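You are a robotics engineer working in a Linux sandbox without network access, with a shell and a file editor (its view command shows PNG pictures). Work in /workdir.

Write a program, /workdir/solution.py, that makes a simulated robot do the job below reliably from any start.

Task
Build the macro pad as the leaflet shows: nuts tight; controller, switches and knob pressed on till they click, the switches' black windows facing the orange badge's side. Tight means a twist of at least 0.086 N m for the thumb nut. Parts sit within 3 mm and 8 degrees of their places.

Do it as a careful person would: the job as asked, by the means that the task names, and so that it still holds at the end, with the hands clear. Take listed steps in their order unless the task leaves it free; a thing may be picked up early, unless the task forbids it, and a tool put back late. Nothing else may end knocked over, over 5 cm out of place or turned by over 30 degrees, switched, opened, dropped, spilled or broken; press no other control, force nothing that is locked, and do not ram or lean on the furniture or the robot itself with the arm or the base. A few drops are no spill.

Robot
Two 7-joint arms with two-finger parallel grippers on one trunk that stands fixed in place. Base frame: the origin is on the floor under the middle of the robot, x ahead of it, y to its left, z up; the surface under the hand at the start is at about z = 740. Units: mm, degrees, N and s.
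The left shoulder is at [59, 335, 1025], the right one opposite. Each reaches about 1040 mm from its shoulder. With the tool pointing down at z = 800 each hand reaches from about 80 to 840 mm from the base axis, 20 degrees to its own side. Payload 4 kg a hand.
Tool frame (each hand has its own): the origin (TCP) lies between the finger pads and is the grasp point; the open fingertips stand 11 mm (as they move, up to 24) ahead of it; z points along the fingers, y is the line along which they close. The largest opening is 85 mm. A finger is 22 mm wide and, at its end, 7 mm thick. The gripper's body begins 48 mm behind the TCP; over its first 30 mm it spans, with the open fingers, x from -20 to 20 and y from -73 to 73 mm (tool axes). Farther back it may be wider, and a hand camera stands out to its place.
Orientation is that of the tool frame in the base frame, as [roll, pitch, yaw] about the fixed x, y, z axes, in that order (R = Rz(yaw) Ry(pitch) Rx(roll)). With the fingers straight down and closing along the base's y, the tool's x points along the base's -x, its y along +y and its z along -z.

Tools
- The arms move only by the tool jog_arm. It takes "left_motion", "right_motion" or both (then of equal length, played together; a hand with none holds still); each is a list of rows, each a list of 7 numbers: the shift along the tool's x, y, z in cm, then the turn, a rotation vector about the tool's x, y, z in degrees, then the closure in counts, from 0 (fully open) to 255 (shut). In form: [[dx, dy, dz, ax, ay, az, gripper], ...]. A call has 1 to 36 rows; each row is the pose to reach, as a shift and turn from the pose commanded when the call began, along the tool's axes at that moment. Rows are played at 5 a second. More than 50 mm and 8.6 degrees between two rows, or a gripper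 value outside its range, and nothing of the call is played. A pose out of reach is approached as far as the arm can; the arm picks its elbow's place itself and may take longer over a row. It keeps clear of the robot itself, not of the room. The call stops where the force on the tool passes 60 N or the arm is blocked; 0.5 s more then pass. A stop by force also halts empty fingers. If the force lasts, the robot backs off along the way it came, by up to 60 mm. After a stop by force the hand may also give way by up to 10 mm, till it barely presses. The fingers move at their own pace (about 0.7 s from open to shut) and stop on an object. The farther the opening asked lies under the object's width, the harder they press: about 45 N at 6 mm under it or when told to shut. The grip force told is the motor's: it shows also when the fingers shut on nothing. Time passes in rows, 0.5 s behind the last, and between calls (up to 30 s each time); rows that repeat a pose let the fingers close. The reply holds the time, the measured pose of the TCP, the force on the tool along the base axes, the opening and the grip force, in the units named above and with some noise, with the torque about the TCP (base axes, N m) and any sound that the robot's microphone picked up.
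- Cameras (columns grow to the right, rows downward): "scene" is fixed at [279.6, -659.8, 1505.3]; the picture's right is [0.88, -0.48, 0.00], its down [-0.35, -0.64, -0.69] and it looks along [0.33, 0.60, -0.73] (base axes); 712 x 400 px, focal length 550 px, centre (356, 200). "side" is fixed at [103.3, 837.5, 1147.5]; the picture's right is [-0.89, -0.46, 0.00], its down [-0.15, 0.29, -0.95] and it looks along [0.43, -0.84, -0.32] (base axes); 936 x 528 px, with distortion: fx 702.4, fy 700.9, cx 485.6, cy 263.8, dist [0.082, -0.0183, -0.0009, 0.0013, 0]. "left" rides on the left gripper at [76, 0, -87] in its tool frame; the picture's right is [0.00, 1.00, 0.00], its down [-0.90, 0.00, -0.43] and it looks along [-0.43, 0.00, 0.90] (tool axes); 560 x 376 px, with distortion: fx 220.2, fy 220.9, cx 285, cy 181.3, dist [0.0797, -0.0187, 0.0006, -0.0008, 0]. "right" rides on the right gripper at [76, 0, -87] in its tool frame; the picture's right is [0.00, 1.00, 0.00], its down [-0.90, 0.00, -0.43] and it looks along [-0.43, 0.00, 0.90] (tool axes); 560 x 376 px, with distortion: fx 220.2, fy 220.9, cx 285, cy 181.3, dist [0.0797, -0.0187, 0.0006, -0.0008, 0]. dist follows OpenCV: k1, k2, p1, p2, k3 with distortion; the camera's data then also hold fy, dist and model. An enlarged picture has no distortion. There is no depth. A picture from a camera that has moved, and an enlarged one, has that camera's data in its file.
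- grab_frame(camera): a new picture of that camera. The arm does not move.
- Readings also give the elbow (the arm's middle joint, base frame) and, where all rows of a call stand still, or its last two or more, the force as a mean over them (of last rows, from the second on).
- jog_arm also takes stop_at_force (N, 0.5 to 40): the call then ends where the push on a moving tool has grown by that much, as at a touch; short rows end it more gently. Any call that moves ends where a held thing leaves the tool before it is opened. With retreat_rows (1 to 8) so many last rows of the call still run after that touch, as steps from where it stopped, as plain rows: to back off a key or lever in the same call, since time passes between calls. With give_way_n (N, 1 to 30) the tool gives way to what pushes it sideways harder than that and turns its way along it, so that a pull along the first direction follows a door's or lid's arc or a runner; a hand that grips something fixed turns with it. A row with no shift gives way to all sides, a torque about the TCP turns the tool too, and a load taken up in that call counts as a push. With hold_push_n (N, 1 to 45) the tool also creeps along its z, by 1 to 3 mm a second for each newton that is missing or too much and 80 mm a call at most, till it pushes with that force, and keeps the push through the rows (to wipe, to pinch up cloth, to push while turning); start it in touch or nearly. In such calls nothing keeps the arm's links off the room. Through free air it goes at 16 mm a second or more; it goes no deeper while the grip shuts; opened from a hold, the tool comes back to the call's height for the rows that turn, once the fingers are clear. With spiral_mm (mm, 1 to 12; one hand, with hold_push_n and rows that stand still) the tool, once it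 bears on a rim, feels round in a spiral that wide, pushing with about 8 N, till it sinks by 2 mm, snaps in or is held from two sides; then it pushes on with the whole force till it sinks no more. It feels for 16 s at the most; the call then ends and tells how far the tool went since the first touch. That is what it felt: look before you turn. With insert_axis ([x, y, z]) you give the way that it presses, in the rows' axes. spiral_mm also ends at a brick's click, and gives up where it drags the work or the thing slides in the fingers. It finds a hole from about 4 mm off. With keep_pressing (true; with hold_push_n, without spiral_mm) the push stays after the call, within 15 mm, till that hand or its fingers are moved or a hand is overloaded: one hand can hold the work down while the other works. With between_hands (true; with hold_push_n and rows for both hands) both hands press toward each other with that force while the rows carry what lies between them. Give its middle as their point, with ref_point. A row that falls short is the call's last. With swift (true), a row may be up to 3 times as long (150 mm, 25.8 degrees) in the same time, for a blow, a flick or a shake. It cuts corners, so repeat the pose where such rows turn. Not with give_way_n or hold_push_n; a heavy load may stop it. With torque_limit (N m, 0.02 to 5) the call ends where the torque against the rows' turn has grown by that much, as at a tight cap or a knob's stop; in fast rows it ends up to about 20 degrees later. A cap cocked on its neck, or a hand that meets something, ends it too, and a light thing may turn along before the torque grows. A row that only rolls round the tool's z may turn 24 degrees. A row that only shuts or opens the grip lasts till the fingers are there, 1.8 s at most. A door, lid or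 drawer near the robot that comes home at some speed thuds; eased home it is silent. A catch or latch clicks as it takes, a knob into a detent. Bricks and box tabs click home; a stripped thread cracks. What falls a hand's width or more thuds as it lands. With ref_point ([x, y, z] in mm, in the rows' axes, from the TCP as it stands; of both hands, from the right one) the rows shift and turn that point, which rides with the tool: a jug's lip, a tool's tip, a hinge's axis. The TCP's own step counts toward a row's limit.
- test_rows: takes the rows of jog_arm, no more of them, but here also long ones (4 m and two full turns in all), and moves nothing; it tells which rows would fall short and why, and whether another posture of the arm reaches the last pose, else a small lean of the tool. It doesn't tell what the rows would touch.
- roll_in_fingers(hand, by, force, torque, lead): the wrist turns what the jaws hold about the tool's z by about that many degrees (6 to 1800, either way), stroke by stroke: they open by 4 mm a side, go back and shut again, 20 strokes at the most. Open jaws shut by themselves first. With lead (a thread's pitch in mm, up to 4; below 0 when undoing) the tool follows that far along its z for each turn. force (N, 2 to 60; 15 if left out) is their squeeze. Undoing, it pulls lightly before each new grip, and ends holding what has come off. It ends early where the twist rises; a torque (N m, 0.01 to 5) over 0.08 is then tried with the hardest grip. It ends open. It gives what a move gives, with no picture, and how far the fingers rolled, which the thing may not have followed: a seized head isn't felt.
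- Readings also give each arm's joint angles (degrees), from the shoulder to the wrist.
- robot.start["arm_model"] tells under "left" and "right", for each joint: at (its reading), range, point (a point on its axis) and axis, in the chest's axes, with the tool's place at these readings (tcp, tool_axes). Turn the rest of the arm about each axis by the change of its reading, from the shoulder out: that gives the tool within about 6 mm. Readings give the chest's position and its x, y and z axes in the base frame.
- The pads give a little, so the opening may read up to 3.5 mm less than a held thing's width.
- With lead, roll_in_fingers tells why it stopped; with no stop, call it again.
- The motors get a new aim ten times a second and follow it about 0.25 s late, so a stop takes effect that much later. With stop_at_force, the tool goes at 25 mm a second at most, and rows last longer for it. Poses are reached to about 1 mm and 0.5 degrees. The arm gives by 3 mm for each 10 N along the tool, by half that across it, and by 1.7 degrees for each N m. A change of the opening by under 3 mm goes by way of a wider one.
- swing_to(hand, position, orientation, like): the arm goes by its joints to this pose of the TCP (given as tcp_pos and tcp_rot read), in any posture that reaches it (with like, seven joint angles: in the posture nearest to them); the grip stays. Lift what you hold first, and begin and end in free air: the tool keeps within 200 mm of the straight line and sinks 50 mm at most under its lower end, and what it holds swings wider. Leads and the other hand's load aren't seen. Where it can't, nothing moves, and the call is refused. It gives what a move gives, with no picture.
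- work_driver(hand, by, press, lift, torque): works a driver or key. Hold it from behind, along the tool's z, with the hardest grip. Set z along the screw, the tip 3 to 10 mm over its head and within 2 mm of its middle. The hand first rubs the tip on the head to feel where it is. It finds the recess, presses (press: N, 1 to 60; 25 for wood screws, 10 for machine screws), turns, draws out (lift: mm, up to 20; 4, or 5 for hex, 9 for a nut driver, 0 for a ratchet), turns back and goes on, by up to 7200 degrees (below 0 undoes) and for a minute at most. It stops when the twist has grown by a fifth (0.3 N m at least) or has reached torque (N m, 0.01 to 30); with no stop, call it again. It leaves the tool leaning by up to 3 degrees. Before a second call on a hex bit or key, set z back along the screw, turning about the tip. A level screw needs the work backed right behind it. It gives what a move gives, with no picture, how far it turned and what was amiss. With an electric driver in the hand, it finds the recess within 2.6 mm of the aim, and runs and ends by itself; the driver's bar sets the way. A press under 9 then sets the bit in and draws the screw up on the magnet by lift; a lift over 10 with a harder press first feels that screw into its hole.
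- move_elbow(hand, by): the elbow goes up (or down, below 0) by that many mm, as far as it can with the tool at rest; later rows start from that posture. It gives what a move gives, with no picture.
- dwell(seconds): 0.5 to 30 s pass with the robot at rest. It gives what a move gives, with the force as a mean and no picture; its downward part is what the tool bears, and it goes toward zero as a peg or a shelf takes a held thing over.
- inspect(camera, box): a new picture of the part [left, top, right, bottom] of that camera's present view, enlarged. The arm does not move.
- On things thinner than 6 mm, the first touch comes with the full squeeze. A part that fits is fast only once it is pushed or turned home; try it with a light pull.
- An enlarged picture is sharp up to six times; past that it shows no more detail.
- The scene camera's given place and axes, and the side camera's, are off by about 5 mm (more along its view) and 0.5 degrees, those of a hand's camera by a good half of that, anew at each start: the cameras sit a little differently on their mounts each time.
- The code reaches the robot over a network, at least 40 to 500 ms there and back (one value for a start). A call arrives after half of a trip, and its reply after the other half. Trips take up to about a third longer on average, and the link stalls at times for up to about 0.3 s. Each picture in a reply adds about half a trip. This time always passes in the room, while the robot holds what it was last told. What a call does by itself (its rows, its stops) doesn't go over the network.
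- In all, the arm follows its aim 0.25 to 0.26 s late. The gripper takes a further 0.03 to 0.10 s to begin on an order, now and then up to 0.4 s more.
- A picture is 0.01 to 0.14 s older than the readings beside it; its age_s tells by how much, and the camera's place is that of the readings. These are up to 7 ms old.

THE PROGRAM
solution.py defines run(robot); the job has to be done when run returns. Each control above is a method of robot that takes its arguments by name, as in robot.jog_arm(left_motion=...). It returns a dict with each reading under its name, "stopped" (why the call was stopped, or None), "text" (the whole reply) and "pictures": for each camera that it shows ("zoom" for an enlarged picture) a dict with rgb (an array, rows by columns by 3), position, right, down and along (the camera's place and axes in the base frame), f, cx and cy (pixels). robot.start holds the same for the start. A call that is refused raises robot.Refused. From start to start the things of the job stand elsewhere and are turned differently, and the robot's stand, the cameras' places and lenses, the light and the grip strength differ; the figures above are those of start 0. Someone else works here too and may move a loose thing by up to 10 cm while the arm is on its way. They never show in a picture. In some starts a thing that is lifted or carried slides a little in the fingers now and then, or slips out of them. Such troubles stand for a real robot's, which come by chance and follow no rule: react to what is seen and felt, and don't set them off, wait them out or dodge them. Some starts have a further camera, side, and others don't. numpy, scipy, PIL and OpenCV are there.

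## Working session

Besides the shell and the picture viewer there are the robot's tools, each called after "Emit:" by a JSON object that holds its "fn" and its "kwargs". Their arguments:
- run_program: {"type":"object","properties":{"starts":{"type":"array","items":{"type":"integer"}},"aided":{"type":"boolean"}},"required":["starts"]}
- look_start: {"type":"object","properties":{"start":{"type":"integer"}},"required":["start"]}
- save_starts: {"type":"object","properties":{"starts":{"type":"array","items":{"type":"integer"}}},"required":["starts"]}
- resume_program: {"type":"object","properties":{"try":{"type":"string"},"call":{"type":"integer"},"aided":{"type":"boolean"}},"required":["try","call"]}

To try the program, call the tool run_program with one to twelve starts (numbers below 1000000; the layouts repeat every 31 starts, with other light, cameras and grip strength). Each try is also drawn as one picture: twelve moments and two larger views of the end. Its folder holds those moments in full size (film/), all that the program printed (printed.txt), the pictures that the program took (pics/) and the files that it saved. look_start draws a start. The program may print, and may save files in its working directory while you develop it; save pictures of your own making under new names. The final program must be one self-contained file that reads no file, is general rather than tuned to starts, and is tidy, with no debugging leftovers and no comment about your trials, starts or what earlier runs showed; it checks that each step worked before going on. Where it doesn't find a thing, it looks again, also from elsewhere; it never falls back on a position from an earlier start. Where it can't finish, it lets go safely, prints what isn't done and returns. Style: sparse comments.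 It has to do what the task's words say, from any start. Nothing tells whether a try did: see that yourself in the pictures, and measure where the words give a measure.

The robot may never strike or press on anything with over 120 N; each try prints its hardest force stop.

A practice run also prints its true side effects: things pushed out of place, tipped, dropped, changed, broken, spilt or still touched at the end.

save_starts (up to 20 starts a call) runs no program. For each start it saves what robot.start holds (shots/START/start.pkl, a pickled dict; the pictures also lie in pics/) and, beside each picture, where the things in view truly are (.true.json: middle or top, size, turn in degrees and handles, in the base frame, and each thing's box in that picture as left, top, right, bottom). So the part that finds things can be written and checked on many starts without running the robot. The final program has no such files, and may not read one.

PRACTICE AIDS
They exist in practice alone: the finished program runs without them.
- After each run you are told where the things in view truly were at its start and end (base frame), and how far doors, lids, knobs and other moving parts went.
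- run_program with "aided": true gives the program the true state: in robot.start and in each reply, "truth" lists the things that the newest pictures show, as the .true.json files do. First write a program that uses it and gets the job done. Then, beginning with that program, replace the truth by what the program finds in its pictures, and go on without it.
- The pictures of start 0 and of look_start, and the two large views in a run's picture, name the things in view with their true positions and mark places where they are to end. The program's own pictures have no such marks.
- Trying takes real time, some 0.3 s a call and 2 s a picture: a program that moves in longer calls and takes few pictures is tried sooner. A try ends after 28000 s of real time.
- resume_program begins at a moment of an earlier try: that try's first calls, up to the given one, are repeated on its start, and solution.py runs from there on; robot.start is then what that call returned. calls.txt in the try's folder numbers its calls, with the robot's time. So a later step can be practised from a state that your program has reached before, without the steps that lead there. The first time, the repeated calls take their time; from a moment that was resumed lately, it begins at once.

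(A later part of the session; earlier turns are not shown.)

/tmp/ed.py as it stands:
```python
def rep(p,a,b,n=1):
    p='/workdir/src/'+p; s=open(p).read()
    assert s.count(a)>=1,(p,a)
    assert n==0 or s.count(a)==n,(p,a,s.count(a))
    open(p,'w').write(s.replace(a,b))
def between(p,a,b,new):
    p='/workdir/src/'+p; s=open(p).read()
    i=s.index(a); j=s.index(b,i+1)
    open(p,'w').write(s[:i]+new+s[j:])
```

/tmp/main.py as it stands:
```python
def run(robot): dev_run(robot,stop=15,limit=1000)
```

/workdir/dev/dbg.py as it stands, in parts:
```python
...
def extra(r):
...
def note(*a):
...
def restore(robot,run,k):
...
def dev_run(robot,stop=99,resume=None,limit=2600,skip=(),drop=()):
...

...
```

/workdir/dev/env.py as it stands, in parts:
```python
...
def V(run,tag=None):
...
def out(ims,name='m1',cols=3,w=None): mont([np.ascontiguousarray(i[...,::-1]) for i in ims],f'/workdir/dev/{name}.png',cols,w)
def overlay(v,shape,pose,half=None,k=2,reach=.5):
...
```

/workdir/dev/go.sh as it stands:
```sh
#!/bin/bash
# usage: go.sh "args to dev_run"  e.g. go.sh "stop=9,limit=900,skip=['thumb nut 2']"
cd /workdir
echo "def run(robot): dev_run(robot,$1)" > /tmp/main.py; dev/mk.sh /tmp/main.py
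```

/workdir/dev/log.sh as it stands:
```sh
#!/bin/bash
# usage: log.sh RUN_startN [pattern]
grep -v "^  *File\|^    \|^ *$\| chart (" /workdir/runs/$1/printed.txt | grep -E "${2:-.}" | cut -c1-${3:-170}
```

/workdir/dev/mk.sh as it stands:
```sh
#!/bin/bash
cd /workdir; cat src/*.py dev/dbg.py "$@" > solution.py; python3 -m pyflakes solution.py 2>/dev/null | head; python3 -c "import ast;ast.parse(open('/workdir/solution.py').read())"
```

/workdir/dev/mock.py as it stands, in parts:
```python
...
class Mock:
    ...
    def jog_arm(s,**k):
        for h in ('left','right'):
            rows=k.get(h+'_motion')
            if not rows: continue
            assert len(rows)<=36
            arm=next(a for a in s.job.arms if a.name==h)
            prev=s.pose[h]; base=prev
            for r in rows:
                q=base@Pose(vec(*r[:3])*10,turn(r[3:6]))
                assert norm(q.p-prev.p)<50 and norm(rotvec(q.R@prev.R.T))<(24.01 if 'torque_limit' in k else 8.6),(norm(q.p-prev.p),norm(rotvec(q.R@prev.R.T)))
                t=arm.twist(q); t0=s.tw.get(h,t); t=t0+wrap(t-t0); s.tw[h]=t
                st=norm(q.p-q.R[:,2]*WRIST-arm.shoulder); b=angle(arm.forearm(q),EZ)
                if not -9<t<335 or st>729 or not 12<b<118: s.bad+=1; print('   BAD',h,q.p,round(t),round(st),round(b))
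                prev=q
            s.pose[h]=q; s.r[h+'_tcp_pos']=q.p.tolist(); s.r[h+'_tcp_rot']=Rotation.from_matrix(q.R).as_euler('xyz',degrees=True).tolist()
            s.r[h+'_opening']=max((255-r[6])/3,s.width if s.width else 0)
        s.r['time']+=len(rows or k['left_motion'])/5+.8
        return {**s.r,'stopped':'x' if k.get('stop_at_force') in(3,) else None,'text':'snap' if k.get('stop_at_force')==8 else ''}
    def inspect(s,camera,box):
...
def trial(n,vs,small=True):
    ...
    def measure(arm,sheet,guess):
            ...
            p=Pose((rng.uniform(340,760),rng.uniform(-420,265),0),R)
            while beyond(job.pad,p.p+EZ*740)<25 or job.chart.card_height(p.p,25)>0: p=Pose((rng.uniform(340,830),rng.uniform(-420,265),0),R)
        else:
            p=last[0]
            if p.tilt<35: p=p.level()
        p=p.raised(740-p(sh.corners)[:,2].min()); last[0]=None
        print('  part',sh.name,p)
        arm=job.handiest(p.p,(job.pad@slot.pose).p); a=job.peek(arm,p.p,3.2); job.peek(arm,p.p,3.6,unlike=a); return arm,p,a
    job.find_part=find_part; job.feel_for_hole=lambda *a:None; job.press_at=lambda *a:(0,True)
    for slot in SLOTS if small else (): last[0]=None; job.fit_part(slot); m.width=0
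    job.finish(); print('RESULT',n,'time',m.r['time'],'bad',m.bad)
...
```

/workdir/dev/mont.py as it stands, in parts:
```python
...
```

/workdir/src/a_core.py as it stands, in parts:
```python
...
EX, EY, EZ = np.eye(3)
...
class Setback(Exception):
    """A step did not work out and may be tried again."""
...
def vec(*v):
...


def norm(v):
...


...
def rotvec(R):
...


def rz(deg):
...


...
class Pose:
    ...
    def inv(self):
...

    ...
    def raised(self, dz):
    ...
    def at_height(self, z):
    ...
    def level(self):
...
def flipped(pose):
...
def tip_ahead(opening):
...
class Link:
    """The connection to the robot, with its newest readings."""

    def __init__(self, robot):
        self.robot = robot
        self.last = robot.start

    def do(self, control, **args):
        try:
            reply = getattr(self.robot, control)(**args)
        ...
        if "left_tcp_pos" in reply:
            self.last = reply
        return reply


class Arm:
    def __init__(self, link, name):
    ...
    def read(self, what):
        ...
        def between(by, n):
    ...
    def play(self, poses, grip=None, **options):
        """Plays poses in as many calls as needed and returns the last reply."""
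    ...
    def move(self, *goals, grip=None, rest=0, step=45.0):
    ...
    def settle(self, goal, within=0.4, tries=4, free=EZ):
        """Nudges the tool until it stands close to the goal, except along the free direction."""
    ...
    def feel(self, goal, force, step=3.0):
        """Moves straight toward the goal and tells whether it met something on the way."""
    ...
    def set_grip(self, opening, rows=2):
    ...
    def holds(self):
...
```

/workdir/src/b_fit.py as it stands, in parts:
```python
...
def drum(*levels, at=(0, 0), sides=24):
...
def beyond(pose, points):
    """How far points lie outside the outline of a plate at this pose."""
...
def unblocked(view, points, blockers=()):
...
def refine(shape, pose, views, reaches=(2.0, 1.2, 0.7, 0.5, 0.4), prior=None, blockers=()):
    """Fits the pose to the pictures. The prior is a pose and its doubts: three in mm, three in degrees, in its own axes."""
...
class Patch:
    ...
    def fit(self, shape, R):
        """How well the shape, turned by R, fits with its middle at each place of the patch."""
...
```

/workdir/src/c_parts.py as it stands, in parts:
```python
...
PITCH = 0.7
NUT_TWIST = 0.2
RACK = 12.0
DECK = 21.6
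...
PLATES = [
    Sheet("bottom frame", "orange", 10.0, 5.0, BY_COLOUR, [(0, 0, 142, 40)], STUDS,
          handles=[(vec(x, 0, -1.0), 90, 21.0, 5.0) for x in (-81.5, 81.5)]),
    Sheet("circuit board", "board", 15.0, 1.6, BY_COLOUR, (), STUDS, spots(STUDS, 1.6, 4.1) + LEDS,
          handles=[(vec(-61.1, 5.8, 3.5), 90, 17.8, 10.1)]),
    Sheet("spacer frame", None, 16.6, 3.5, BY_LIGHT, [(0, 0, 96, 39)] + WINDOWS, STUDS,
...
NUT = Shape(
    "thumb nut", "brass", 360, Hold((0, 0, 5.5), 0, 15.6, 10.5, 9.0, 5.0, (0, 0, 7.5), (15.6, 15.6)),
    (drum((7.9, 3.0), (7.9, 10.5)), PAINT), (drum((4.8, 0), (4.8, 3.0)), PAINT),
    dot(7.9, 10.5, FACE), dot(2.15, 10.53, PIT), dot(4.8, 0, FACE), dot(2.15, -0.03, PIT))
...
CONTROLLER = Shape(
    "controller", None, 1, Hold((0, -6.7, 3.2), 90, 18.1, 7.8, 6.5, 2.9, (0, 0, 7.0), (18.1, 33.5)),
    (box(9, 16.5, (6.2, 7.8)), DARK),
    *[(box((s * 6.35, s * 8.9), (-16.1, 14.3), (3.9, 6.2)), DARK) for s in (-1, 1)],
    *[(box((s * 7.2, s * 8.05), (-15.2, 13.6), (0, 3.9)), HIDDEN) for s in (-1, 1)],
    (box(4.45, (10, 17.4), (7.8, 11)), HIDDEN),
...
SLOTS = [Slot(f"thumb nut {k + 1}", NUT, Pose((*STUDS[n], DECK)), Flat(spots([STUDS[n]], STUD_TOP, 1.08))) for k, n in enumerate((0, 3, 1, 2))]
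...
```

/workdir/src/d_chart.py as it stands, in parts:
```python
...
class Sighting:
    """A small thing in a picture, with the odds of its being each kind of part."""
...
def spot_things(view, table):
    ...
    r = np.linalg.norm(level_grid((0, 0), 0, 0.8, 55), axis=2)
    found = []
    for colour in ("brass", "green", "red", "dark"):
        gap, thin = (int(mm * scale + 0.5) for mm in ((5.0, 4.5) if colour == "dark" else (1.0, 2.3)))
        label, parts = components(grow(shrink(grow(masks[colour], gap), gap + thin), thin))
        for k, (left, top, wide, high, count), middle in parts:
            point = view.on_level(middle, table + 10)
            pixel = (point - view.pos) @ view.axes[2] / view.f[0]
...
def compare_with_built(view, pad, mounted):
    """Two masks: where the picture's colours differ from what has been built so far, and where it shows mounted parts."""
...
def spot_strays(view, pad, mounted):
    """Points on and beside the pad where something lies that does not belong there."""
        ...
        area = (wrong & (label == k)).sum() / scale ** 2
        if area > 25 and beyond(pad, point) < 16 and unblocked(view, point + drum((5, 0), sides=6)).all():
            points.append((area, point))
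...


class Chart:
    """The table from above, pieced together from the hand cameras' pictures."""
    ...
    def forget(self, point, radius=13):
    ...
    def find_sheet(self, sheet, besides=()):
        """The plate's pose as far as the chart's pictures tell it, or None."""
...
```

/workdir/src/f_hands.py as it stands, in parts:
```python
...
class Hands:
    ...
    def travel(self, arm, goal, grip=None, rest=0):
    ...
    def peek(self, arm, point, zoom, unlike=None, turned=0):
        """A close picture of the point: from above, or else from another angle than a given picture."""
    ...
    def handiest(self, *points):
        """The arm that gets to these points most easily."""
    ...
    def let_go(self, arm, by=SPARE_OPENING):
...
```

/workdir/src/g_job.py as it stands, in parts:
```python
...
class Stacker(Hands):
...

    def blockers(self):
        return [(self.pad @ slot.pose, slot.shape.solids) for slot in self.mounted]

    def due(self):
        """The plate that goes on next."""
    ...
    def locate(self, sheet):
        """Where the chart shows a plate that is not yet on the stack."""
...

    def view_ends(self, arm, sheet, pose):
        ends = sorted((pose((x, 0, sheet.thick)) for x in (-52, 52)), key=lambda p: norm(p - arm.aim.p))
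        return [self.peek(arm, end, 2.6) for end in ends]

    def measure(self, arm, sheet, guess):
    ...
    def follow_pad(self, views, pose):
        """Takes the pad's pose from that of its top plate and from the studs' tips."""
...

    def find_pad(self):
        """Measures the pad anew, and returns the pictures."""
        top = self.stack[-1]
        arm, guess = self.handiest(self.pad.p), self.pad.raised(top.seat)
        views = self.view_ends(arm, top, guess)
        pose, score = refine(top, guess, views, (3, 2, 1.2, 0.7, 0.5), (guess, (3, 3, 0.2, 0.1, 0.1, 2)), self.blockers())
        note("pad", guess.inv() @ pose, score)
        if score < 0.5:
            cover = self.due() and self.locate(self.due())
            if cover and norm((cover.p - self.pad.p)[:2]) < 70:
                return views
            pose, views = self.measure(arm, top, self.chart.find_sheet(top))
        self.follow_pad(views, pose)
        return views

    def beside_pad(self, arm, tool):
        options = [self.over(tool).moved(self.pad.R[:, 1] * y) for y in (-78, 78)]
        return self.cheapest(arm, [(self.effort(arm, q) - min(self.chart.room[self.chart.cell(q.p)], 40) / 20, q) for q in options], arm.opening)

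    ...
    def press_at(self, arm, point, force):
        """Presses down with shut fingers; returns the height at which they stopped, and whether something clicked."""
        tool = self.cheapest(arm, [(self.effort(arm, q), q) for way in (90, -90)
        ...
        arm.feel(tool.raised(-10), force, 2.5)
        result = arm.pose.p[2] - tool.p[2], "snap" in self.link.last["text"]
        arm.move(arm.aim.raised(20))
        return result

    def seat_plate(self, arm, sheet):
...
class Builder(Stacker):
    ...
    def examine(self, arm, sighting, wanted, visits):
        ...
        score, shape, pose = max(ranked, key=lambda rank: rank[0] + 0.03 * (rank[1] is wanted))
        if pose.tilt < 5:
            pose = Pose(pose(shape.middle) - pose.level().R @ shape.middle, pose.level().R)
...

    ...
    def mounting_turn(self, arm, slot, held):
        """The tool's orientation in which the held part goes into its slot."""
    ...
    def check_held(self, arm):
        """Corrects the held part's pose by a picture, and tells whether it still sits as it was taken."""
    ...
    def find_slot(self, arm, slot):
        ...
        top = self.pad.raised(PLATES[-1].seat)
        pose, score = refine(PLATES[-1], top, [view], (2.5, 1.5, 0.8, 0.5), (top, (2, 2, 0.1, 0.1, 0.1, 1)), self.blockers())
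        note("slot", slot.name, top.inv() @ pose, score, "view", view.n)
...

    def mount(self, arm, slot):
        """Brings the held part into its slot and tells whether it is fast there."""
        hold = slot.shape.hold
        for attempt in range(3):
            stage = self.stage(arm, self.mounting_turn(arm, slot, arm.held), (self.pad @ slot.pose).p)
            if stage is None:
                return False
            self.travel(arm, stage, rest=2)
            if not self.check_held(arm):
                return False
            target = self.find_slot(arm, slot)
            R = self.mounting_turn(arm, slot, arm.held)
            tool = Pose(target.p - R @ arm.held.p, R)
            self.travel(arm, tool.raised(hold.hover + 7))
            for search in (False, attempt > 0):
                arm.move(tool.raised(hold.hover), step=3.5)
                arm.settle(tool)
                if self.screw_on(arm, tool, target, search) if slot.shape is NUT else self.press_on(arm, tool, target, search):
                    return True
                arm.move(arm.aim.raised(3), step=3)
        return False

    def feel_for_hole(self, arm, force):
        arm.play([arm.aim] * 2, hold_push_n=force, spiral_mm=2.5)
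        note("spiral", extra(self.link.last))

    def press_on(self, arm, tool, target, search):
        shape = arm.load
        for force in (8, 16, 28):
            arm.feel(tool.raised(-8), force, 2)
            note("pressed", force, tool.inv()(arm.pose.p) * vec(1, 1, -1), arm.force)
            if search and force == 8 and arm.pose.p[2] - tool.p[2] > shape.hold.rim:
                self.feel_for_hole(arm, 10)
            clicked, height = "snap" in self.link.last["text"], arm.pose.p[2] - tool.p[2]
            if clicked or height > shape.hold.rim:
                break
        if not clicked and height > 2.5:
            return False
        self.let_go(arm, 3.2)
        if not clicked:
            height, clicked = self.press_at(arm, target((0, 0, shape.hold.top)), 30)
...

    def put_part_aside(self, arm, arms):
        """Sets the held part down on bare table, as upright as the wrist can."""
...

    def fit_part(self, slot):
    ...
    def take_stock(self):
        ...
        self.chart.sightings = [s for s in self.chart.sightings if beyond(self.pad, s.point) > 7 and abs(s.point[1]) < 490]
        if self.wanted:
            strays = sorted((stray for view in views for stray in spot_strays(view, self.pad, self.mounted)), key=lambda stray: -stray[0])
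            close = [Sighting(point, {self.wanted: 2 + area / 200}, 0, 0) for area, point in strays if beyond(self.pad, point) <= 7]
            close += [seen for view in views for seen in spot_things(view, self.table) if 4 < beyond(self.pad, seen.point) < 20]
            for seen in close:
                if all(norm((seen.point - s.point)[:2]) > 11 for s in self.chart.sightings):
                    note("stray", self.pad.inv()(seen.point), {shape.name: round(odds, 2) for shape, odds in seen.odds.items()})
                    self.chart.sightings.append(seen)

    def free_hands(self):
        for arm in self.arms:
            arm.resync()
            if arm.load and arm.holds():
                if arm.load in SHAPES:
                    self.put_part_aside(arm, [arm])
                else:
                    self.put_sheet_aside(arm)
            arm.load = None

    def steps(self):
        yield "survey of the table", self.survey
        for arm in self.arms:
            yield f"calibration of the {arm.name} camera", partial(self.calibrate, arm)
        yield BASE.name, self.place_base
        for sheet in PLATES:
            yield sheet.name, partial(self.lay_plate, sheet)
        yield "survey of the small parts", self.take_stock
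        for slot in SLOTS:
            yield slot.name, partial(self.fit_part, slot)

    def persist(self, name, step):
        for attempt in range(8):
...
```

```bash
cd /workdir; dev/log.sh 026_start2 "" 200 | sed -n '/STEP 9/,$p' | head -100; tail -3 runs/026_start2/calls.txt
```

```text
[202 290s] STEP 9 thumb nut 1 call 202
[206 295s] examined [468.26 -37.33 749.7 ] [(np.float64(0.91), 'thumb nut')] <[468.63 -37.24 739.89] tilt 0.1 yaw -2.7> views 76
[206 295s] grip left final cost 0.0 2.65 lean 0.0 at [0.  0.  5.5] crowd 0.0
[211 303s] took False -0.17 opening 15.7 force 30.3 off [ 0.56 -0.11  0.17]
[214 308s] held [-0.4   0.01  0.02] tilt 3.16 score 0.8 agree 0.98 view 78
[215 308s] slot thumb nut 1 <[ 0.06 -0.6   0.01] tilt 0.0 yaw 0.1> 0.84 view 79
[215 308s] marks [-0.01  0.15  0.  ] 0.95
[219 313s] nut at True [0.36 0.43 3.43]
[220 324s] stroke [551.1  90.2 793.5] [-0.3 -1.  -0.9] 15.7 17.2 
[221 335s] stroke [551.   90.8 794.3] [-0.8  1.2 -0.2] 15.9 16.6 
[222 346s] stroke [551.7  90.5 793.4] [-0.1  2.9  2.4] 15.8 16.5 
[223 357s] stroke [550.8  89.5 791.8] [-0.2  0.1 -0.3] 15.6 16.7 
[224 367s] stroke [550.7  90.3 791.6] [0.3 0.5 0.1] 16.1 21.0 
[225 379s] stroke [551.2  90.4 791.8] [-0.5 -0.1  0.6] 15.6 17.4 
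[227 421s] rolled 492.0 [-0.33  0.06 -2.8 ] fingers rolled: 492.0 | strokes: 5 | stopped: the twist at the wrist rose to the torque asked for
[233 431s] nut top 0.5
[233 431s] STEP 10 thumb nut 2 call 233
[237 435s] examined [381.27  15.18 749.7 ] [(np.float64(0.91), 'thumb nut')] <[381.12  15.52 739.92] tilt 0.1 yaw 3.9> views 80
[237 435s] grip left final cost 0.0 0.78 lean 0.0 at [0.  0.  5.5] crowd 0.0
[241 441s] took False -0.07 opening 15.5 force 29.2 off [ 0.48  0.66 -0.13]
[244 444s] held [0.3  0.15 0.05] tilt 2.56 score 0.8 agree 0.98 view 82
[245 444s] slot thumb nut 2 <[-0.31 -0.36 -0.  ] tilt 0.0 yaw 0.2> 0.93 view 83
[245 444s] marks [-0.23  0.03  0.  ] 0.88
[252 454s] nut at True [ 0.4  -0.12  4.3 ]
[253 464s] stroke [386.9 126.4 794.1] [-3.7  0.1  0.6] 16.1 18.0 
[254 473s] stroke [385.8 127.1 793.4] [-2.7  0.7 -0.6] 15.7 17.0 
[255 482s] stroke [386.8 126.2 793. ] [-1.8  1.6 -0.1] 16.3 20.5 
[256 493s] stroke [387.2 126.3 793.1] [ 1.  -0.4  0.4] 15.5 17.1 
[257 502s] stroke [387.  126.9 793.3] [-2.4  0.6 -0.6] 15.8 18.0 
[258 512s] stroke [387.3 126.5 792. ] [-0.2  0.  -0.1] 15.6 16.5 
[259 521s] stroke [386.8 125.6 791.9] [-0.6 -0.2 -0.1] 16.4 17.4 
[261 550s] rolled 150.0 [ 0.26 -0.26 -4.55] fingers rolled: 150.0 | strokes: 4 | stopped: the twist at the wrist rose to the torque asked for
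[268 562s] nut top 0.5
[268 562s] STEP 11 thumb nut 3 call 268
[272 566s] examined [700.77  40.2  749.7 ] [(np.float64(0.9), 'thumb nut')] <[700.5   40.51 740.33] tilt 0.1 yaw -8.6> views 84
[272 566s] grip left final cost 0.0 1.06 lean 0.0 at [0.  0.  5.5] crowd 0.0
[278 576s] took False -0.87 opening 15.6 force 30.7 off [0.2  0.23 0.87]
[281 580s] held [0.05 0.07 0.03] tilt 3.13 score 0.88 agree 0.98 view 86
[282 580s] slot thumb nut 3 <[ 0.93  0.63 -0.01] tilt 0.0 yaw -0.2> 0.89 view 87
[282 580s] marks [-0.26  0.02 -0.  ] 0.89
[289 589s] nut at True [ 0.3  -0.1   4.12]
[290 598s] stroke [549.7 128.4 793.9] [-0.8  0.  -0.1] 16.2 21.3 
[291 609s] stroke [549.2 128.7 793.3] [-4.5  1.   0.5] 15.6 17.7 
[292 619s] stroke [551.  128.1 793.3] [ 2.8  1.4 -0.2] 15.9 18.0 
[293 629s] stroke [550.6 129.5 792.4] [-0.1  1.5 -0.4] 15.7 16.4 
[294 640s] stroke [551.  128.3 791.5] [ 0.6 -1.1 -0.9] 16.1 20.9 
[295 650s] stroke [550.1 129.2 791.7] [ 0.7  2.7 -0.1] 15.5 17.4 
[297 694s] rolled 491.0 [-0.56  0.04 -4.29] fingers rolled: 491.0 | strokes: 5 | stopped: the twist at the wrist rose to the torque asked for
[303 703s] nut top 0.4
[303 703s] STEP 12 thumb nut 4 call 303
[308 712s] examined [ 642.45 -103.03  749.7 ] [(np.float64(0.94), 'thumb nut')] <[ 642.72 -103.07  744.17] tilt 0.1 yaw 5.2> views 88
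[308 712s] grip right final cost 0.0 5.59 lean 0.0 at [0.  0.  5.5] crowd 0.03
[314 720s] took False -0.3 opening 16.0 force 29.4 off [ 0.42 -0.1  -0.2 ]
[317 724s] held [1.15 0.16 0.09] tilt 3.33 score 0.83 agree 0.97 view 90
[318 724s] slot thumb nut 4 <[ 0.74 -0.5  -0.  ] tilt 0.0 yaw -0.3> 0.93 view 91
[318 724s] marks [-0.26 -0.03  0.  ] 0.88
[325 733s] nut at True [-0.02  0.05  4.59]
[326 743s] stroke [383.4  96.3 795.5] [ 0.9 -1.2 -0.1] 15.7 16.2 
[327 753s] stroke [382.9  96.5 795. ] [-2.5 -3.2 -0.2] 16.2 17.2 
[328 764s] stroke [384.6  95.9 794.9] [ 0.2 -2.3  1.8] 15.5 16.2 
[329 774s] stroke [384.4  96.1 793.9] [-1.7 -1.6  0.5] 16.0 20.4 
[330 785s] stroke [384.2  95.5 792.5] [-2.5  0.1  0.2] 15.9 16.3 
[331 795s] stroke [384.7  95.4 794. ] [-1.7 -1.9 -0.3] 15.9 20.9 
[332 805s] stroke [384.6  95.8 793.1] [-2.  -1.3  0. ] 15.4 17.1 
[334 825s] rolled 193.0 [-1.06  0.02 -3.61] fingers rolled: 193.0 | strokes: 3 | stopped: the twist at the wrist rose to the torque asked for
[340 836s] nut top 0.6
[340 836s] STEP 13 controller call 340
[345 845s] examined [616.66  45.78 749.7 ] [(np.float64(0.97), 'controller')] <[617.33  45.79 740.06] tilt 0.1 yaw 72.2> views 92
[345 845s] grip left final cost 0.0 6.12 lean 0.0 at [ 0.  -6.7  3.2] crowd 0.03
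[350 854s] took False 0.4 opening 18.0 force 29.8 off [ 0.33 -0.99 -0.4 ]
[353 859s] held [-0.22  0.18  0.01] tilt 0.35 score 0.96 agree 0.78 view 94
[354 859s] slot controller <[ 1.02  0.18 -0.03] tilt 0.0 yaw -0.2> 0.89 view 95
[354 859s] marks [ 0.09 -0.23 -0.  ] 0.97
[361 868s]    SOUND heard: snap | stopped in row 8 (left hand): the force on the tool changed by as much as was asked; the commanded pose now lies on the row's line, as far along as the tool got
[361 868s] pressed 8 [ 0.01  0.45 -0.39] [0.5 0.  0.6]
[362 869s]    SOUND heard: pop
[363 870s] STEP 14 green switch 1 call 363
[368 878s] examined [ 450.17 -189.19  749.7 ] [(np.float64(0.93), 'green switch')] <[ 450.35 -189.35  748.25] tilt 0.0 yaw -141.9> views 96
[368 878s] grip right final cost 0.0 4.59 lean 0.0 at [0. 0. 3.] crowd 0.0
[372 887s] took False -0.43 opening 11.5 force 36.0 off [ 0.48  1.08 -0.07]
[375 890s] held [ 0.17 -0.02  0.01] tilt 0.7 score 0.92 agree 0.5 view 98
[376 890s] slot green switch 1 <[ 0.49  0.28 -0.  ] tilt 0.0 yaw -0.1> 0.87 view 99
[383 900s]    SOUND heard: snap | stopped in row 9 (right hand): the force on the tool changed by as much as was asked; the commanded pose now lies on the row's line, as far along as the tool got
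[383 900s] pressed 8 [0.33 0.25 1.15] [ 0.5 -0.9  0.4]
[387 908s] END
385 902.2 s jog_arm
386 903.0 s jog_arm
387 908.0 s jog_arm
```

```bash
cd /workdir; nproc; for r in 026_start2 025_start3; do echo $r; ls -l --time-style=+%T runs/$r/state_*.pkl | awk '{print $6,$7}' | sed 's/runs.*state_//;s/.pkl//' | sort | tr '\n' ';'; echo; ls -l --time-style=+%T runs/$r/pics | awk '{print $6}' | sort | uniq -c | head -5; grep STEP runs/$r/printed.txt | awk '{print $2,$4}' | tr '\n' ' '; echo; done; uptime
```

```text
2
026_start2
00:29:53 0;00:30:28 1;00:31:07 2;00:31:48 3;00:32:11 4;00:33:06 5;00:33:55 6;00:34:39 7;00:36:56 8;00:37:51 9;00:48:07 10;00:53:25 11;00:59:13 12;01:04:45 13;01:05:50 14;01:06:44 15;
      1 
    208 00:00:00
0s] 0 13s] 1 41s] 2 71s] 3 88s] 4 126s] 5 158s] 6 185s] 7 259s] 8 290s] 9 431s] 10 562s] 11 703s] 12 836s] 13 870s] 14 
025_start3
00:00:05 14;00:00:58 15;00:02:29 16;00:03:18 17;00:04:41 18;00:06:07 19;00:06:55 20;00:07:46 21;00:11:16 22;23:29:07 0;23:29:46 1;23:30:27 2;23:31:10 3;23:32:22 4;23:33:21 5;23:35:09 6;23:36:05 7;23:36:47 8;23:37:43 9;23:51:45 10;23:51:45 11;23:59:01 12;23:59:01 13;
      1 
    282 00:00:00
0s] 0 15s] 1 46s] 2 78s] 3 127s] 4 159s] 5 224s] 6 258s] 7 288s] 8 322s] 9 541s] 10 541s] 11 758s] 12 758s] 13 794s] 14 826s] 15 881s] 16 908s] 17 959s] 18 1012s] 19 1041s] 20 1065s] 21 1195s] 22 
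 01:13:07 up  6:30,  0 users,  load average: 0.05, 0.03, 0.06
```

View /workdir/runs/026_start10/film.png

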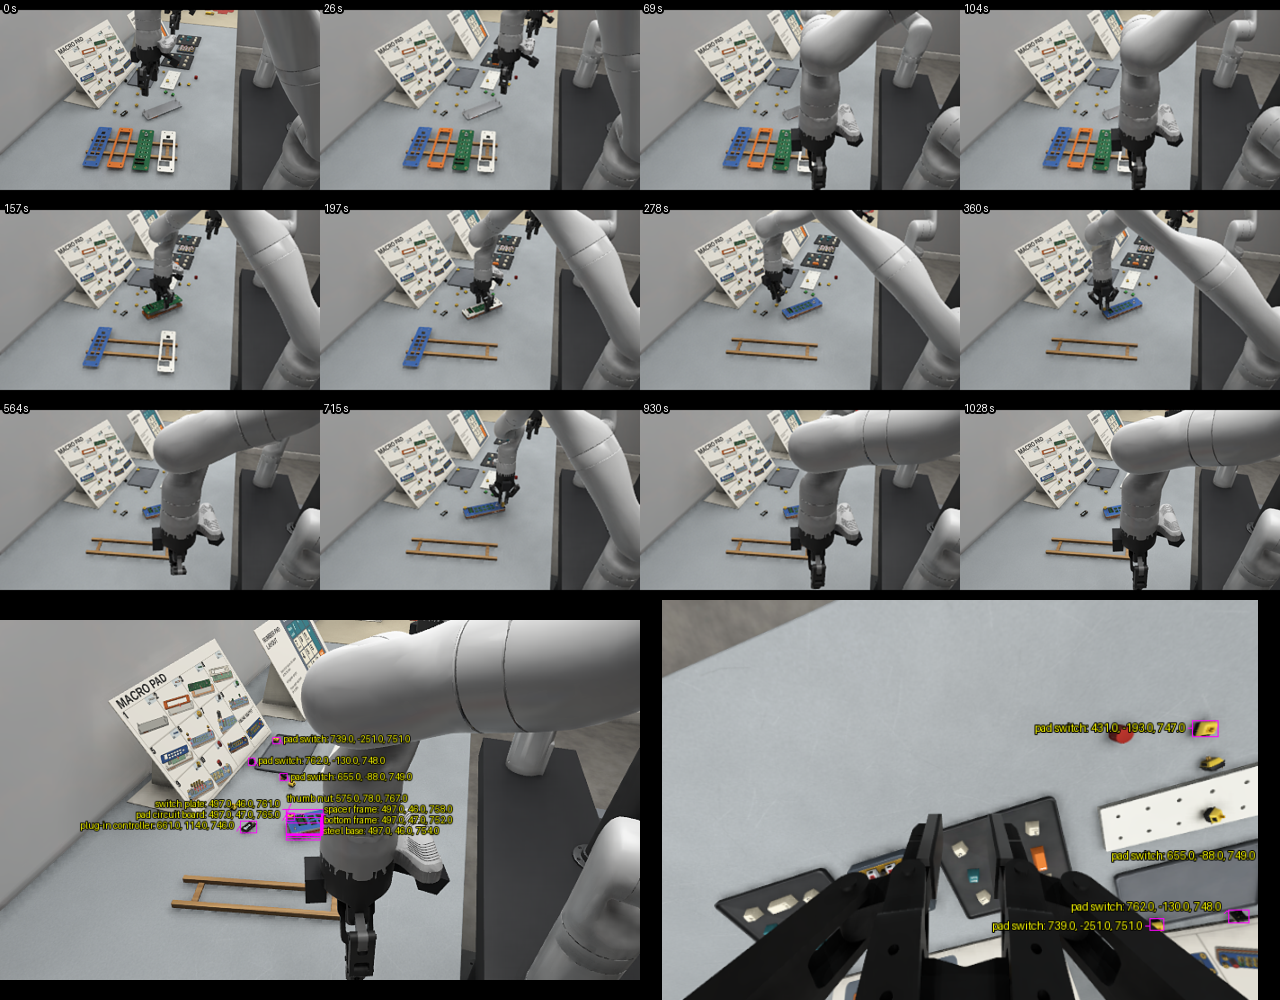

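```bash
cd /workdir; cat >> dev/env.py <<'E'
def load(run,k):
    class R:
        class Refused(Exception): pass
        start=pickle.load(open(f'/workdir/shots/{int(run.split("start")[1])%31}/start.pkl','rb'))
    return restore(R(),run,k)
def pad_in(job,v):
    top=job.pad.raised(20.1)
    p,s=refine(PLATES[-1],top,v if isinstance(v,list) else [v],(3,2,1.2,.7,.5),(top,(3,3,.2,.1,.1,2)),job.blockers()); return p.level().at_height(job.table)
E
cat > dev/t.py <<'E'
exec(open('/workdir/dev/env.py').read())
ims=[]
for run,k,ns in (('026_start2',15,(99,)),('025_start3',15,(81,)),('025_start3',21,(128,)),('025_start0',14,(147,))):
    job=load(run,k); vs=V(run)
    for n in ns:
        v=vs[n]; pad=pad_in(job,v); g=pad@SLOTS[4].pose
        p,s=refine(CONTROLLER,g,[v],prior=(g,(.2,.2,3,5,5,1))); print(run,g.inv()@p,s)
        ims.append(overlay(v,CONTROLLER,g,k=1))
job=load('026_start10',10); vs=V('026_start10'); job.pad=Pose((496.76,46.52,739.9),rz(-145.2))
for n in (82,83):
    v=vs[n]; pad=pad_in(job,v); w=compare_with_built(v,pad,job.mounted)[0]; print(v.tag,[(a,pad.inv()(p)) for a,p in spot_strays(v,pad,job.mounted)])
    im=v.rgb.copy(); im[w]=im[w]*.5+vec(255,0,255)*.5; ims.append(im)
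ch=Chart(739.9,[v for v in vs[68:80]]); print([(job.pad.inv()(s.point),beyond(job.pad,s.point),s.odds.get(NUT)) for s in ch.sightings if beyond(job.pad,s.point)<30])
out(ims,'m1',3,560)
E
python3 dev/t.py; grep -h "SOUND" runs/025_start[03]/printed.txt | cut -c1-60 | head -30
```

```text
026_start2 <[-0.01  0.05  0.71] tilt 1.6 yaw 0.1> 0.9238229370377987
025_start3 <[-0.09 -0.02 -0.27] tilt 1.9 yaw 0.0> 0.89254689663129
025_start3 <[-0.17  0.03 -1.61] tilt 2.8 yaw -0.1> 0.8425646391782707
025_start0 <[-0.31 -0.16 -0.32] tilt 6.6 yaw 0.1> 0.6799132568831177
peek<view_ends []
peek<view_ends []
[(array([-61.22,   7.75,  10.  ]), np.float64(-20.24739809339235), None), (array([ 5.95, -9.59, 10.  ]), np.float64(-18.411585211092643), None), (array([-84.34,  23.92,  10.  ]), np.float64(-4.078090059233716), 1.0), (array([ 5.93, 10.06, 10.  ]), np.float64(-17.937100636196618), None), (array([25.36, -9.06, 10.  ]), np.float64(-18.941093471060697), None), (array([25.27, 10.19, 10.  ]), np.float64(-17.80671354383051), None), (array([80.42, -5.26, 10.  ]), np.float64(-11.578700162435666), 1.0), (array([ 70.7, -18.9,  10. ]), np.float64(-9.101251785020736), 1.0), (array([41.28,  3.69, 10.  ]), np.float64(-24.309918090042885), None), (array([-25.31,   3.94,  10.  ]), np.float64(-24.055594117904064), None), (array([-10.81, -13.24,  10.  ]), np.float64(-14.75689767399274), None)]
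[414 1121s]    SOUND heard: snap | stopped in row 7 (left ha
[433 1161s]    SOUND heard: thud | stopped in row 3 (left ha
[275 792s]    SOUND heard: snap | stopped in row 7 (right ha
[294 824s]    SOUND heard: snap | stopped in row 8 (right ha
[326 878s]    SOUND heard: snap | stopped in row 8 (right ha
[346 906s]    SOUND heard: snap | stopped in row 8 (right ha
[378 957s]    SOUND heard: snap | stopped in row 8 (right ha
[411 1010s]    SOUND heard: snap | stopped in row 8 (right h
[431 1038s]    SOUND heard: snap | stopped in row 8 (right h
[448 1063s]    SOUND heard: snap | stopped in row 5 (right h
[524 1192s]    SOUND heard: snap | stopped in row 5 (right h
```

View /workdir/dev/m1.png

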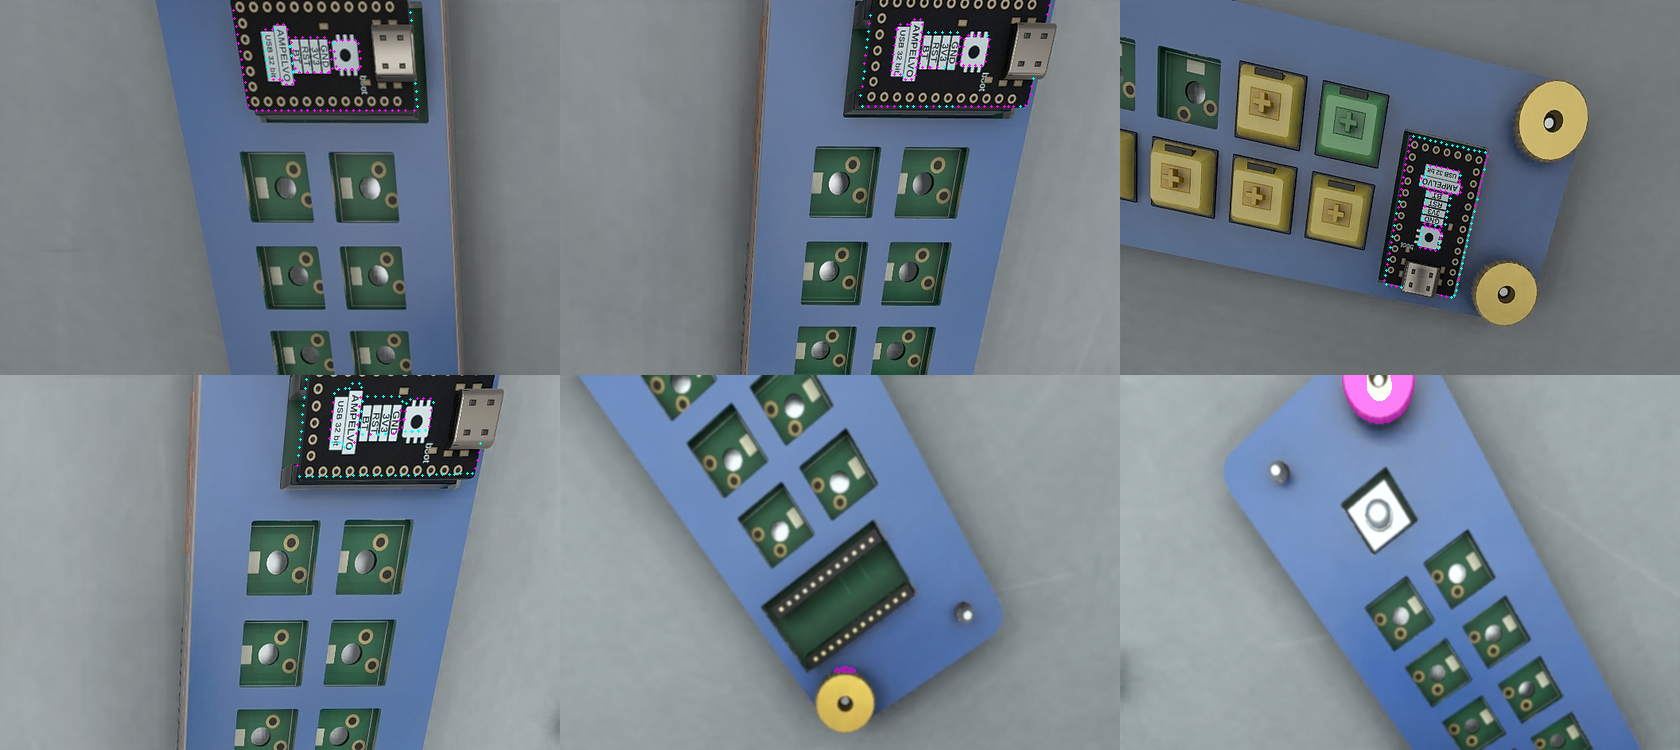

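```bash
cd /workdir/dev && python3 - <<'E'
from ed import *
rep('a_core.py','''        self.last = robot.start

''','''        self.last = robot.start
        self.clicks = 0

''')
rep('a_core.py','''            self.last = reply
        return reply
''','''            self.last = reply
        heard = " ".join(line for line in reply["text"].splitlines() if line.startswith("heard"))
        self.clicks += heard.count("snap") - heard.count("pop")
        return reply
''')
rep('a_core.py','"""The connection to the robot, with its newest readings."""','"""The connection to the robot, with its newest readings and the count of parts heard to click home."""')
rep('c_parts.py','NUT_TWIST = 0.2','NUT_TWIST = 0.15')
rep('g_job.py','''    def view_ends(self, arm, sheet, pose):
        ends = sorted((pose((x, 0, sheet.thick)) for x in (-52, 52)), key=lambda p: norm(p - arm.aim.p))
        return [self.peek(arm, end, 2.6) for end in ends]
''','''    def view_along(self, arm, sheet, pose, places=(-52, 52), zoom=2.6):
        points = pose([(x, 0, sheet.thick) for x in places])
        return [self.peek(arm, point, zoom) for point in points[::1 if norm(points[0] - arm.aim.p) < norm(points[-1] - arm.aim.p) else -1]]
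''')
rep('g_job.py','views = self.view_ends(arm, top, guess)','views = self.view_along(arm, top, guess, (-68, 0, 68), 2.3)')
rep('g_job.py','view_ends','view_along',0)
between('g_job.py','    def find_pad(self):','    def beside_pad','''    def find_pad(self):
        """Measures the pad anew, and returns pictures of all of it."""
        top = self.stack[-1]
        for again in (False, True):
            arm, guess = self.handiest(self.pad.p), self.pad.raised(top.seat)
            views = self.view_along(arm, top, guess, (-68, 0, 68), 2.3)
            pose, score = refine(top, guess, views, (3, 2, 1.2, 0.7, 0.5), (guess, (3, 3, 0.2, 0.1, 0.1, 2)), self.blockers())
            note("pad", guess.inv() @ pose, score)
            if score > 0.55 or again:
                self.follow_pad(views, pose)
                return views
            cover = self.due() and self.locate(self.due())
            if cover and norm((cover.p - self.pad.p)[:2]) < 70:
                return views
            found = self.chart.find_sheet(top) or guess
            self.pad = self.measure(self.handiest(found.p), top, found)[0].level().at_height(self.table)

''')
rep('g_job.py','''        found = []
        for starts, shift in rounds:
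            fits = [refine(sheet, start, views, (6, 4, 2.5, 1.5, 0.8, 0.5), (start, doubt)) for q in starts for start in [q @ Pose(EX * shift)]]
            pose = max(fits, key=lambda fit: fit[1])[0]
            found += [refine(sheet, start, views, (1.5, 0.8, 0.5), (start, doubt)) for start in (pose, flipped(pose))]
''','''        found = []
        for starts, shift in rounds:
            fits = [refine(sheet, start, views, (6, 4, 2.5, 1.5, 0.8, 0.5), (start, doubt)) for q in starts for start in [q @ Pose(EX * shift)]]
            pose = max(fits, key=lambda fit: fit[1])[0]
            found += [refine(sheet, start, views, (1.5, 0.8, 0.5), (start, doubt), self.blockers(start)) for start in (pose, flipped(pose))]
''')
rep('g_job.py','''    def blockers(self):
        return [(self.pad @ slot.pose, slot.shape.solids) for slot in self.mounted]
''','''    def blockers(self, plate):
        """The mounted parts, for the top plate at this pose."""
        return [(plate.raised(-PLATES[-1].seat) @ slot.pose, slot.shape.solids) for slot in self.mounted]
''')
rep('g_job.py','(3, 3, 0.2, 0.1, 0.1, 2)), self.blockers())','(3, 3, 0.2, 0.1, 0.1, 2)), self.blockers(guess))')
rep('g_job.py','(2, 2, 0.1, 0.1, 0.1, 1)), self.blockers())','(2, 2, 0.1, 0.1, 0.1, 1)), self.blockers(top))')
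rep('g_job.py','''returns the height at which they stopped, and whether something clicked."""''','''returns how far above the point they stopped."""''')
rep('g_job.py','''        result = arm.pose.p[2] - tool.p[2], "snap" in self.link.last["text"]
        arm.move(arm.aim.raised(20))
        return result
''','''        height = arm.pose.p[2] - tool.p[2]
        arm.move(Pose(arm.aim.p, tool.R).at_height(tool.p[2] + 20))
        return height
''')
rep('g_job.py','if pose.tilt < 5:','if pose.tilt < (5 if shape is CONTROLLER else 9):')
between('g_job.py','    def mount(self, arm, slot):','    def put_part_aside','''    def mount(self, arm, slot):
        """Makes the held part fast in its slot. Returns False if it has to be gripped anew first."""
        hold = slot.shape.hold
        for attempt in range(2):
            stage = self.stage(arm, self.mounting_turn(arm, slot, arm.held), (self.pad @ slot.pose).p)
            if stage is None:
                return False
            self.travel(arm, stage, rest=2)
            if not self.check_held(arm):
                return False
            target = self.find_slot(arm, slot)
            R = self.mounting_turn(arm, slot, arm.held)
            tool = Pose(target.p - R @ arm.held.p, R)
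            self.travel(arm, tool.raised(hold.hover + 7))
            for search in (False, attempt > 0):
                arm.move(tool.raised(hold.hover), step=3.5)
                arm.settle(tool)
                if (self.screw_on if slot.shape is NUT else self.press_on)(arm, slot, tool, search):
                    return True
                arm.move(arm.aim.raised(3), step=3)
        raise Setback(f"the {slot.name} did not go into its place")

    @staticmethod
    def feel_for_hole(arm, force):
        arm.play([arm.aim] * 2, hold_push_n=force, spiral_mm=2.5)
        note("spiral", extra(arm.link.last))

    def press_on(self, arm, slot, tool, search):
        hold, clicks = slot.shape.hold, self.link.clicks
        for force in (8, 16, 28):
            arm.feel(tool.raised(-8), force, 2)
            note("pressed", force, tool.inv()(arm.pose.p) * vec(1, 1, -1), arm.force)
            if search and force == 8 and arm.pose.p[2] - tool.p[2] > hold.rim:
                self.feel_for_hole(arm, 10)
            height = arm.pose.p[2] - tool.p[2]
            if self.link.clicks > clicks or height > hold.rim:
                break
        if self.link.clicks == clicks and height > 2.5:
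            return False
        self.let_go(arm, 3.2)
        if self.link.clicks <= clicks and not self.press_home(arm, slot):
            raise Setback(f"the {slot.name} did not click home")
        return True

    def press_home(self, arm, slot):
        """Presses on a part in its slot with the fingertips and tells whether it is home."""
        hold, clicks = slot.shape.hold, self.link.clicks
        height = self.press_at(arm, (self.pad @ slot.pose)((0, hold.tips[1] / 2, hold.top)), 25)
        note("pressed with the fingertips", float(height), self.link.clicks - clicks)
        return self.link.clicks > clicks or abs(height) < 1

    def screw_on(self, arm, slot, tool, search):
        met = arm.feel(tool.raised(1), 3, 1.5)
        note("nut at", met, tool.inv()(arm.pose.p) * vec(1, 1, -1))
        if search and arm.pose.p[2] - tool.p[2] > NUT.hold.rim:
            self.feel_for_hole(arm, 6)
        if not met or arm.pose.p[2] - tool.p[2] > NUT.hold.rim:
            return False
        self.tighten(arm, slot)
        return True

    def tighten(self, arm, slot):
        """Spins the nut down in quick strokes with a light grip, tightens it slowly with a hard one, and feels where its top is."""
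        arm.load, middle, tight = None, arm.aim, False
        light, hard, apart = (NUT.hold.width + by for by in (-4, -10, 5.5))
        rolls = [*range(0, 145, 24), 144, *range(144, -145, -24), -144, *range(-144, 1, 24)]
        for _ in range(12):
            stroke = [Pose(middle.p - EZ * PITCH * 0.8 * (k > 20), middle.R @ rz(roll)) for k, roll in enumerate(rolls)]
            reply = arm.play(stroke, [light] * 8 + [apart] * 14 + [light] * 7, torque_limit=0.07)
            note("stroke", arm.pose.p, arm.force, arm.opening, arm.read("ft_torque")[2], round(rotvec(middle.R.T @ arm.pose.R)[2]), extra(reply))
            middle = middle.at_height(max(arm.aim.p[2], self.table + DECK + NUT.hold.tips[2] + tip_ahead(0) - 0.5))
            if reply["stopped"] or reply["short"]:
                arm.set_grip(apart)
                arm.move(middle)
                arm.set_grip(hard)
                tight = arm.play([middle @ Pose((0, 0, 0), rz(roll)) for roll in range(2, 61, 2)], torque_limit=NUT_TWIST)["stopped"]
                note("tightened", arm.pose.p, arm.force, arm.opening, arm.read("ft_torque")[2], round(rotvec(middle.R.T @ arm.pose.R)[2]), extra(self.link.last))
                arm.set_grip(apart)
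                if tight:
                    break
                arm.move(middle)
            elif not arm.holds():
                break
        arm.move(arm.aim.raised(25))
        height = self.press_at(arm, (self.pad @ slot.pose)((0, 0, NUT.hold.top)), 3)
        note("nut top", float(height))
        if not tight or abs(height) > 1.2:
            raise Setback(f"the {slot.name} did not come tight")

    def finish_in_place(self, arm, slot, pose):
        """Tells whether a part that already sits in its slot could be made fast there."""
        shape, off = slot.shape, (self.pad @ slot.pose).inv() @ pose
        if norm(off.p[:2]) > 2 or off.tilt > 10 or off.p[2] > shape.hold.hover + 1.5 or (abs(off.yaw) > 8 and not shape.round):
            return False
        if shape is not NUT:
            return self.press_home(arm, slot)
        tool = Pose(pose(NUT.hold.tips) + EZ * tip_ahead(0), self.mounting_turn(arm, slot, None))
        self.travel(arm, tool.raised(20), NUT.hold.width + 6)
        if arm.feel(tool, 3.5):
            return False
        self.tighten(arm, slot)
        return True

''')
between('g_job.py','''        if self.wanted:
''','    def free_hands','''        if self.wanted:
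            strays = sorted((stray for view in views for stray in spot_strays(view, self.pad, self.mounted)), key=lambda stray: -stray[0])
            close = [Sighting(point, {self.wanted: 2 + area / 200}, 0, 0) for area, point in strays if beyond(self.pad, point) < 4]
            close += [seen for view in views for seen in spot_things(view, self.table) if 4 < beyond(self.pad, seen.point) < 20]
            close = [seen for k, seen in enumerate(close) if all(norm((seen.point - other.point)[:2]) > 11 for other in close[:k])]
            for seen in close:
                note("stray", self.pad.inv()(seen.point), {shape.name: round(odds, 2) for shape, odds in seen.odds.items()})
                self.chart.forget(seen.point)
            self.chart.sightings += close

    def check_work(self):
        """Looks the pad over and presses on any part that looks wrong, or on all if clicks are missing."""
        views = self.find_pad()
        wrong = [self.pad.inv()(point) for view in views for _, point in spot_strays(view, self.pad, self.mounted)]
        note("check", wrong, "clicks", self.link.clicks)
        snapped = [slot for slot in SLOTS if slot.shape is not NUT]
        for slot in snapped:
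            if slot not in self.mounted:
                self.fit_part(slot)
            elif self.link.clicks < len(snapped) or any(norm((point - slot.pose.p)[:2]) < 8 for point in wrong):
                if not self.press_home(self.handiest(self.pad.p), slot):
                    self.mounted.remove(slot)
                    self.wanted = slot.shape
                    raise Setback(f"the {slot.name} is not home")

''')
rep('g_job.py','''            yield slot.name, partial(self.fit_part, slot)
''','''            yield slot.name, partial(self.fit_part, slot)
        yield "final check", self.check_work
''')
rep('d_chart.py',"unblocked(view, point + drum((5, 0), sides=6)).all()","unblocked(view, point[None]).all()")
E
cd /workdir; sed -i 's/job.blockers())/job.blockers(top))/' dev/env.py; sed -i "s/view_ends/view_along/; s/job.press_at=lambda \*a:(0,True)/job.press_at=lambda *a:0/; s/'text':'snap' if/'text':'heard: snap' if/; s/'stopped':'x' if k.get('stop_at_force') in(3,)/'stopped':'x' if k.get('stop_at_force') in(3,) or k.get('torque_limit')==NUT_TWIST or ('torque_limit' in k and np.random.rand()<.3)/" dev/mock.py; grep -n "Slot = \|in self.mounted\|mounted.remove" src/*.py; python3 dev/mock.py 38 2>&1 | grep -E "BAD|RESULT|Error|Setback|File|tightened" | head; cat runs/026_*/twist.txt | awk '{d=$2-(175-$14); printf "%s %d %d\n",$1,int($2/30)*30,d}' | sort -k1,1 -k2,2n | awk '{k=$1" "$2; if(!(k in lo)||$3<lo[k])lo[k]=$3; if(!(k in hi)||$3>hi[k])hi[k]=$3; n[k]++} END{for(k in n)print k,n[k],lo[k],hi[k]}' | sort -k1,1 -k2,2n
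```

```text
src/c_parts.py:66:Slot = namedtuple("Slot", "name shape pose marks")
src/g_job.py:13:        return [(plate.raised(-PLATES[-1].seat) @ slot.pose, slot.shape.solids) for slot in self.mounted]
src/g_job.py:319:            if any(norm((self.pad @ done.pose).p - pose.p) < 3 for done in self.mounted):
src/g_job.py:548:            if slot not in self.mounted:
src/g_job.py:552:                    self.mounted.remove(slot)
[127 274s] tightened [353.63  43.49 791.01] [ 0.4  0.4 -0.2] 15.6 0.0 60 
[160 340s] tightened [462.87 170.45 791.57] [ 0.4  0.4 -0.2] 15.6 0.0 60 
[182 390s] tightened [386.86  25.07 791.57] [-0.5 -0.4 -0.2] 15.6 0.0 60 
[208 468s] tightened [436.64 184.99 790.7 ] [ 0.4  0.4 -0.2] 15.6 0.0 60 
RESULT 38 time 1141.000000000003 bad 0
left 0 57 -57 0
left 30 22 -52 1
left 60 35 -25 1
left 90 34 -41 10
left 120 31 -22 11
left 150 24 -27 -3
left 180 4 -9 11
right 0 24 -44 0
right 30 8 -37 -8
right 60 5 -12 -2
right 90 5 -21 -3
right 120 43 -17 38
right 150 14 -15 31
right 180 8 0 10
right 210 4 19 24
right 270 4 36 51
right 300 1 43 43
```

```bash
cd /workdir
dev/go.sh "limit=3000,drop=['thumb nut 3','controller','green switch 2','yellow switch 3','yellow switch 6','yellow switch 8','knob']"
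```

```text
(no output)
```

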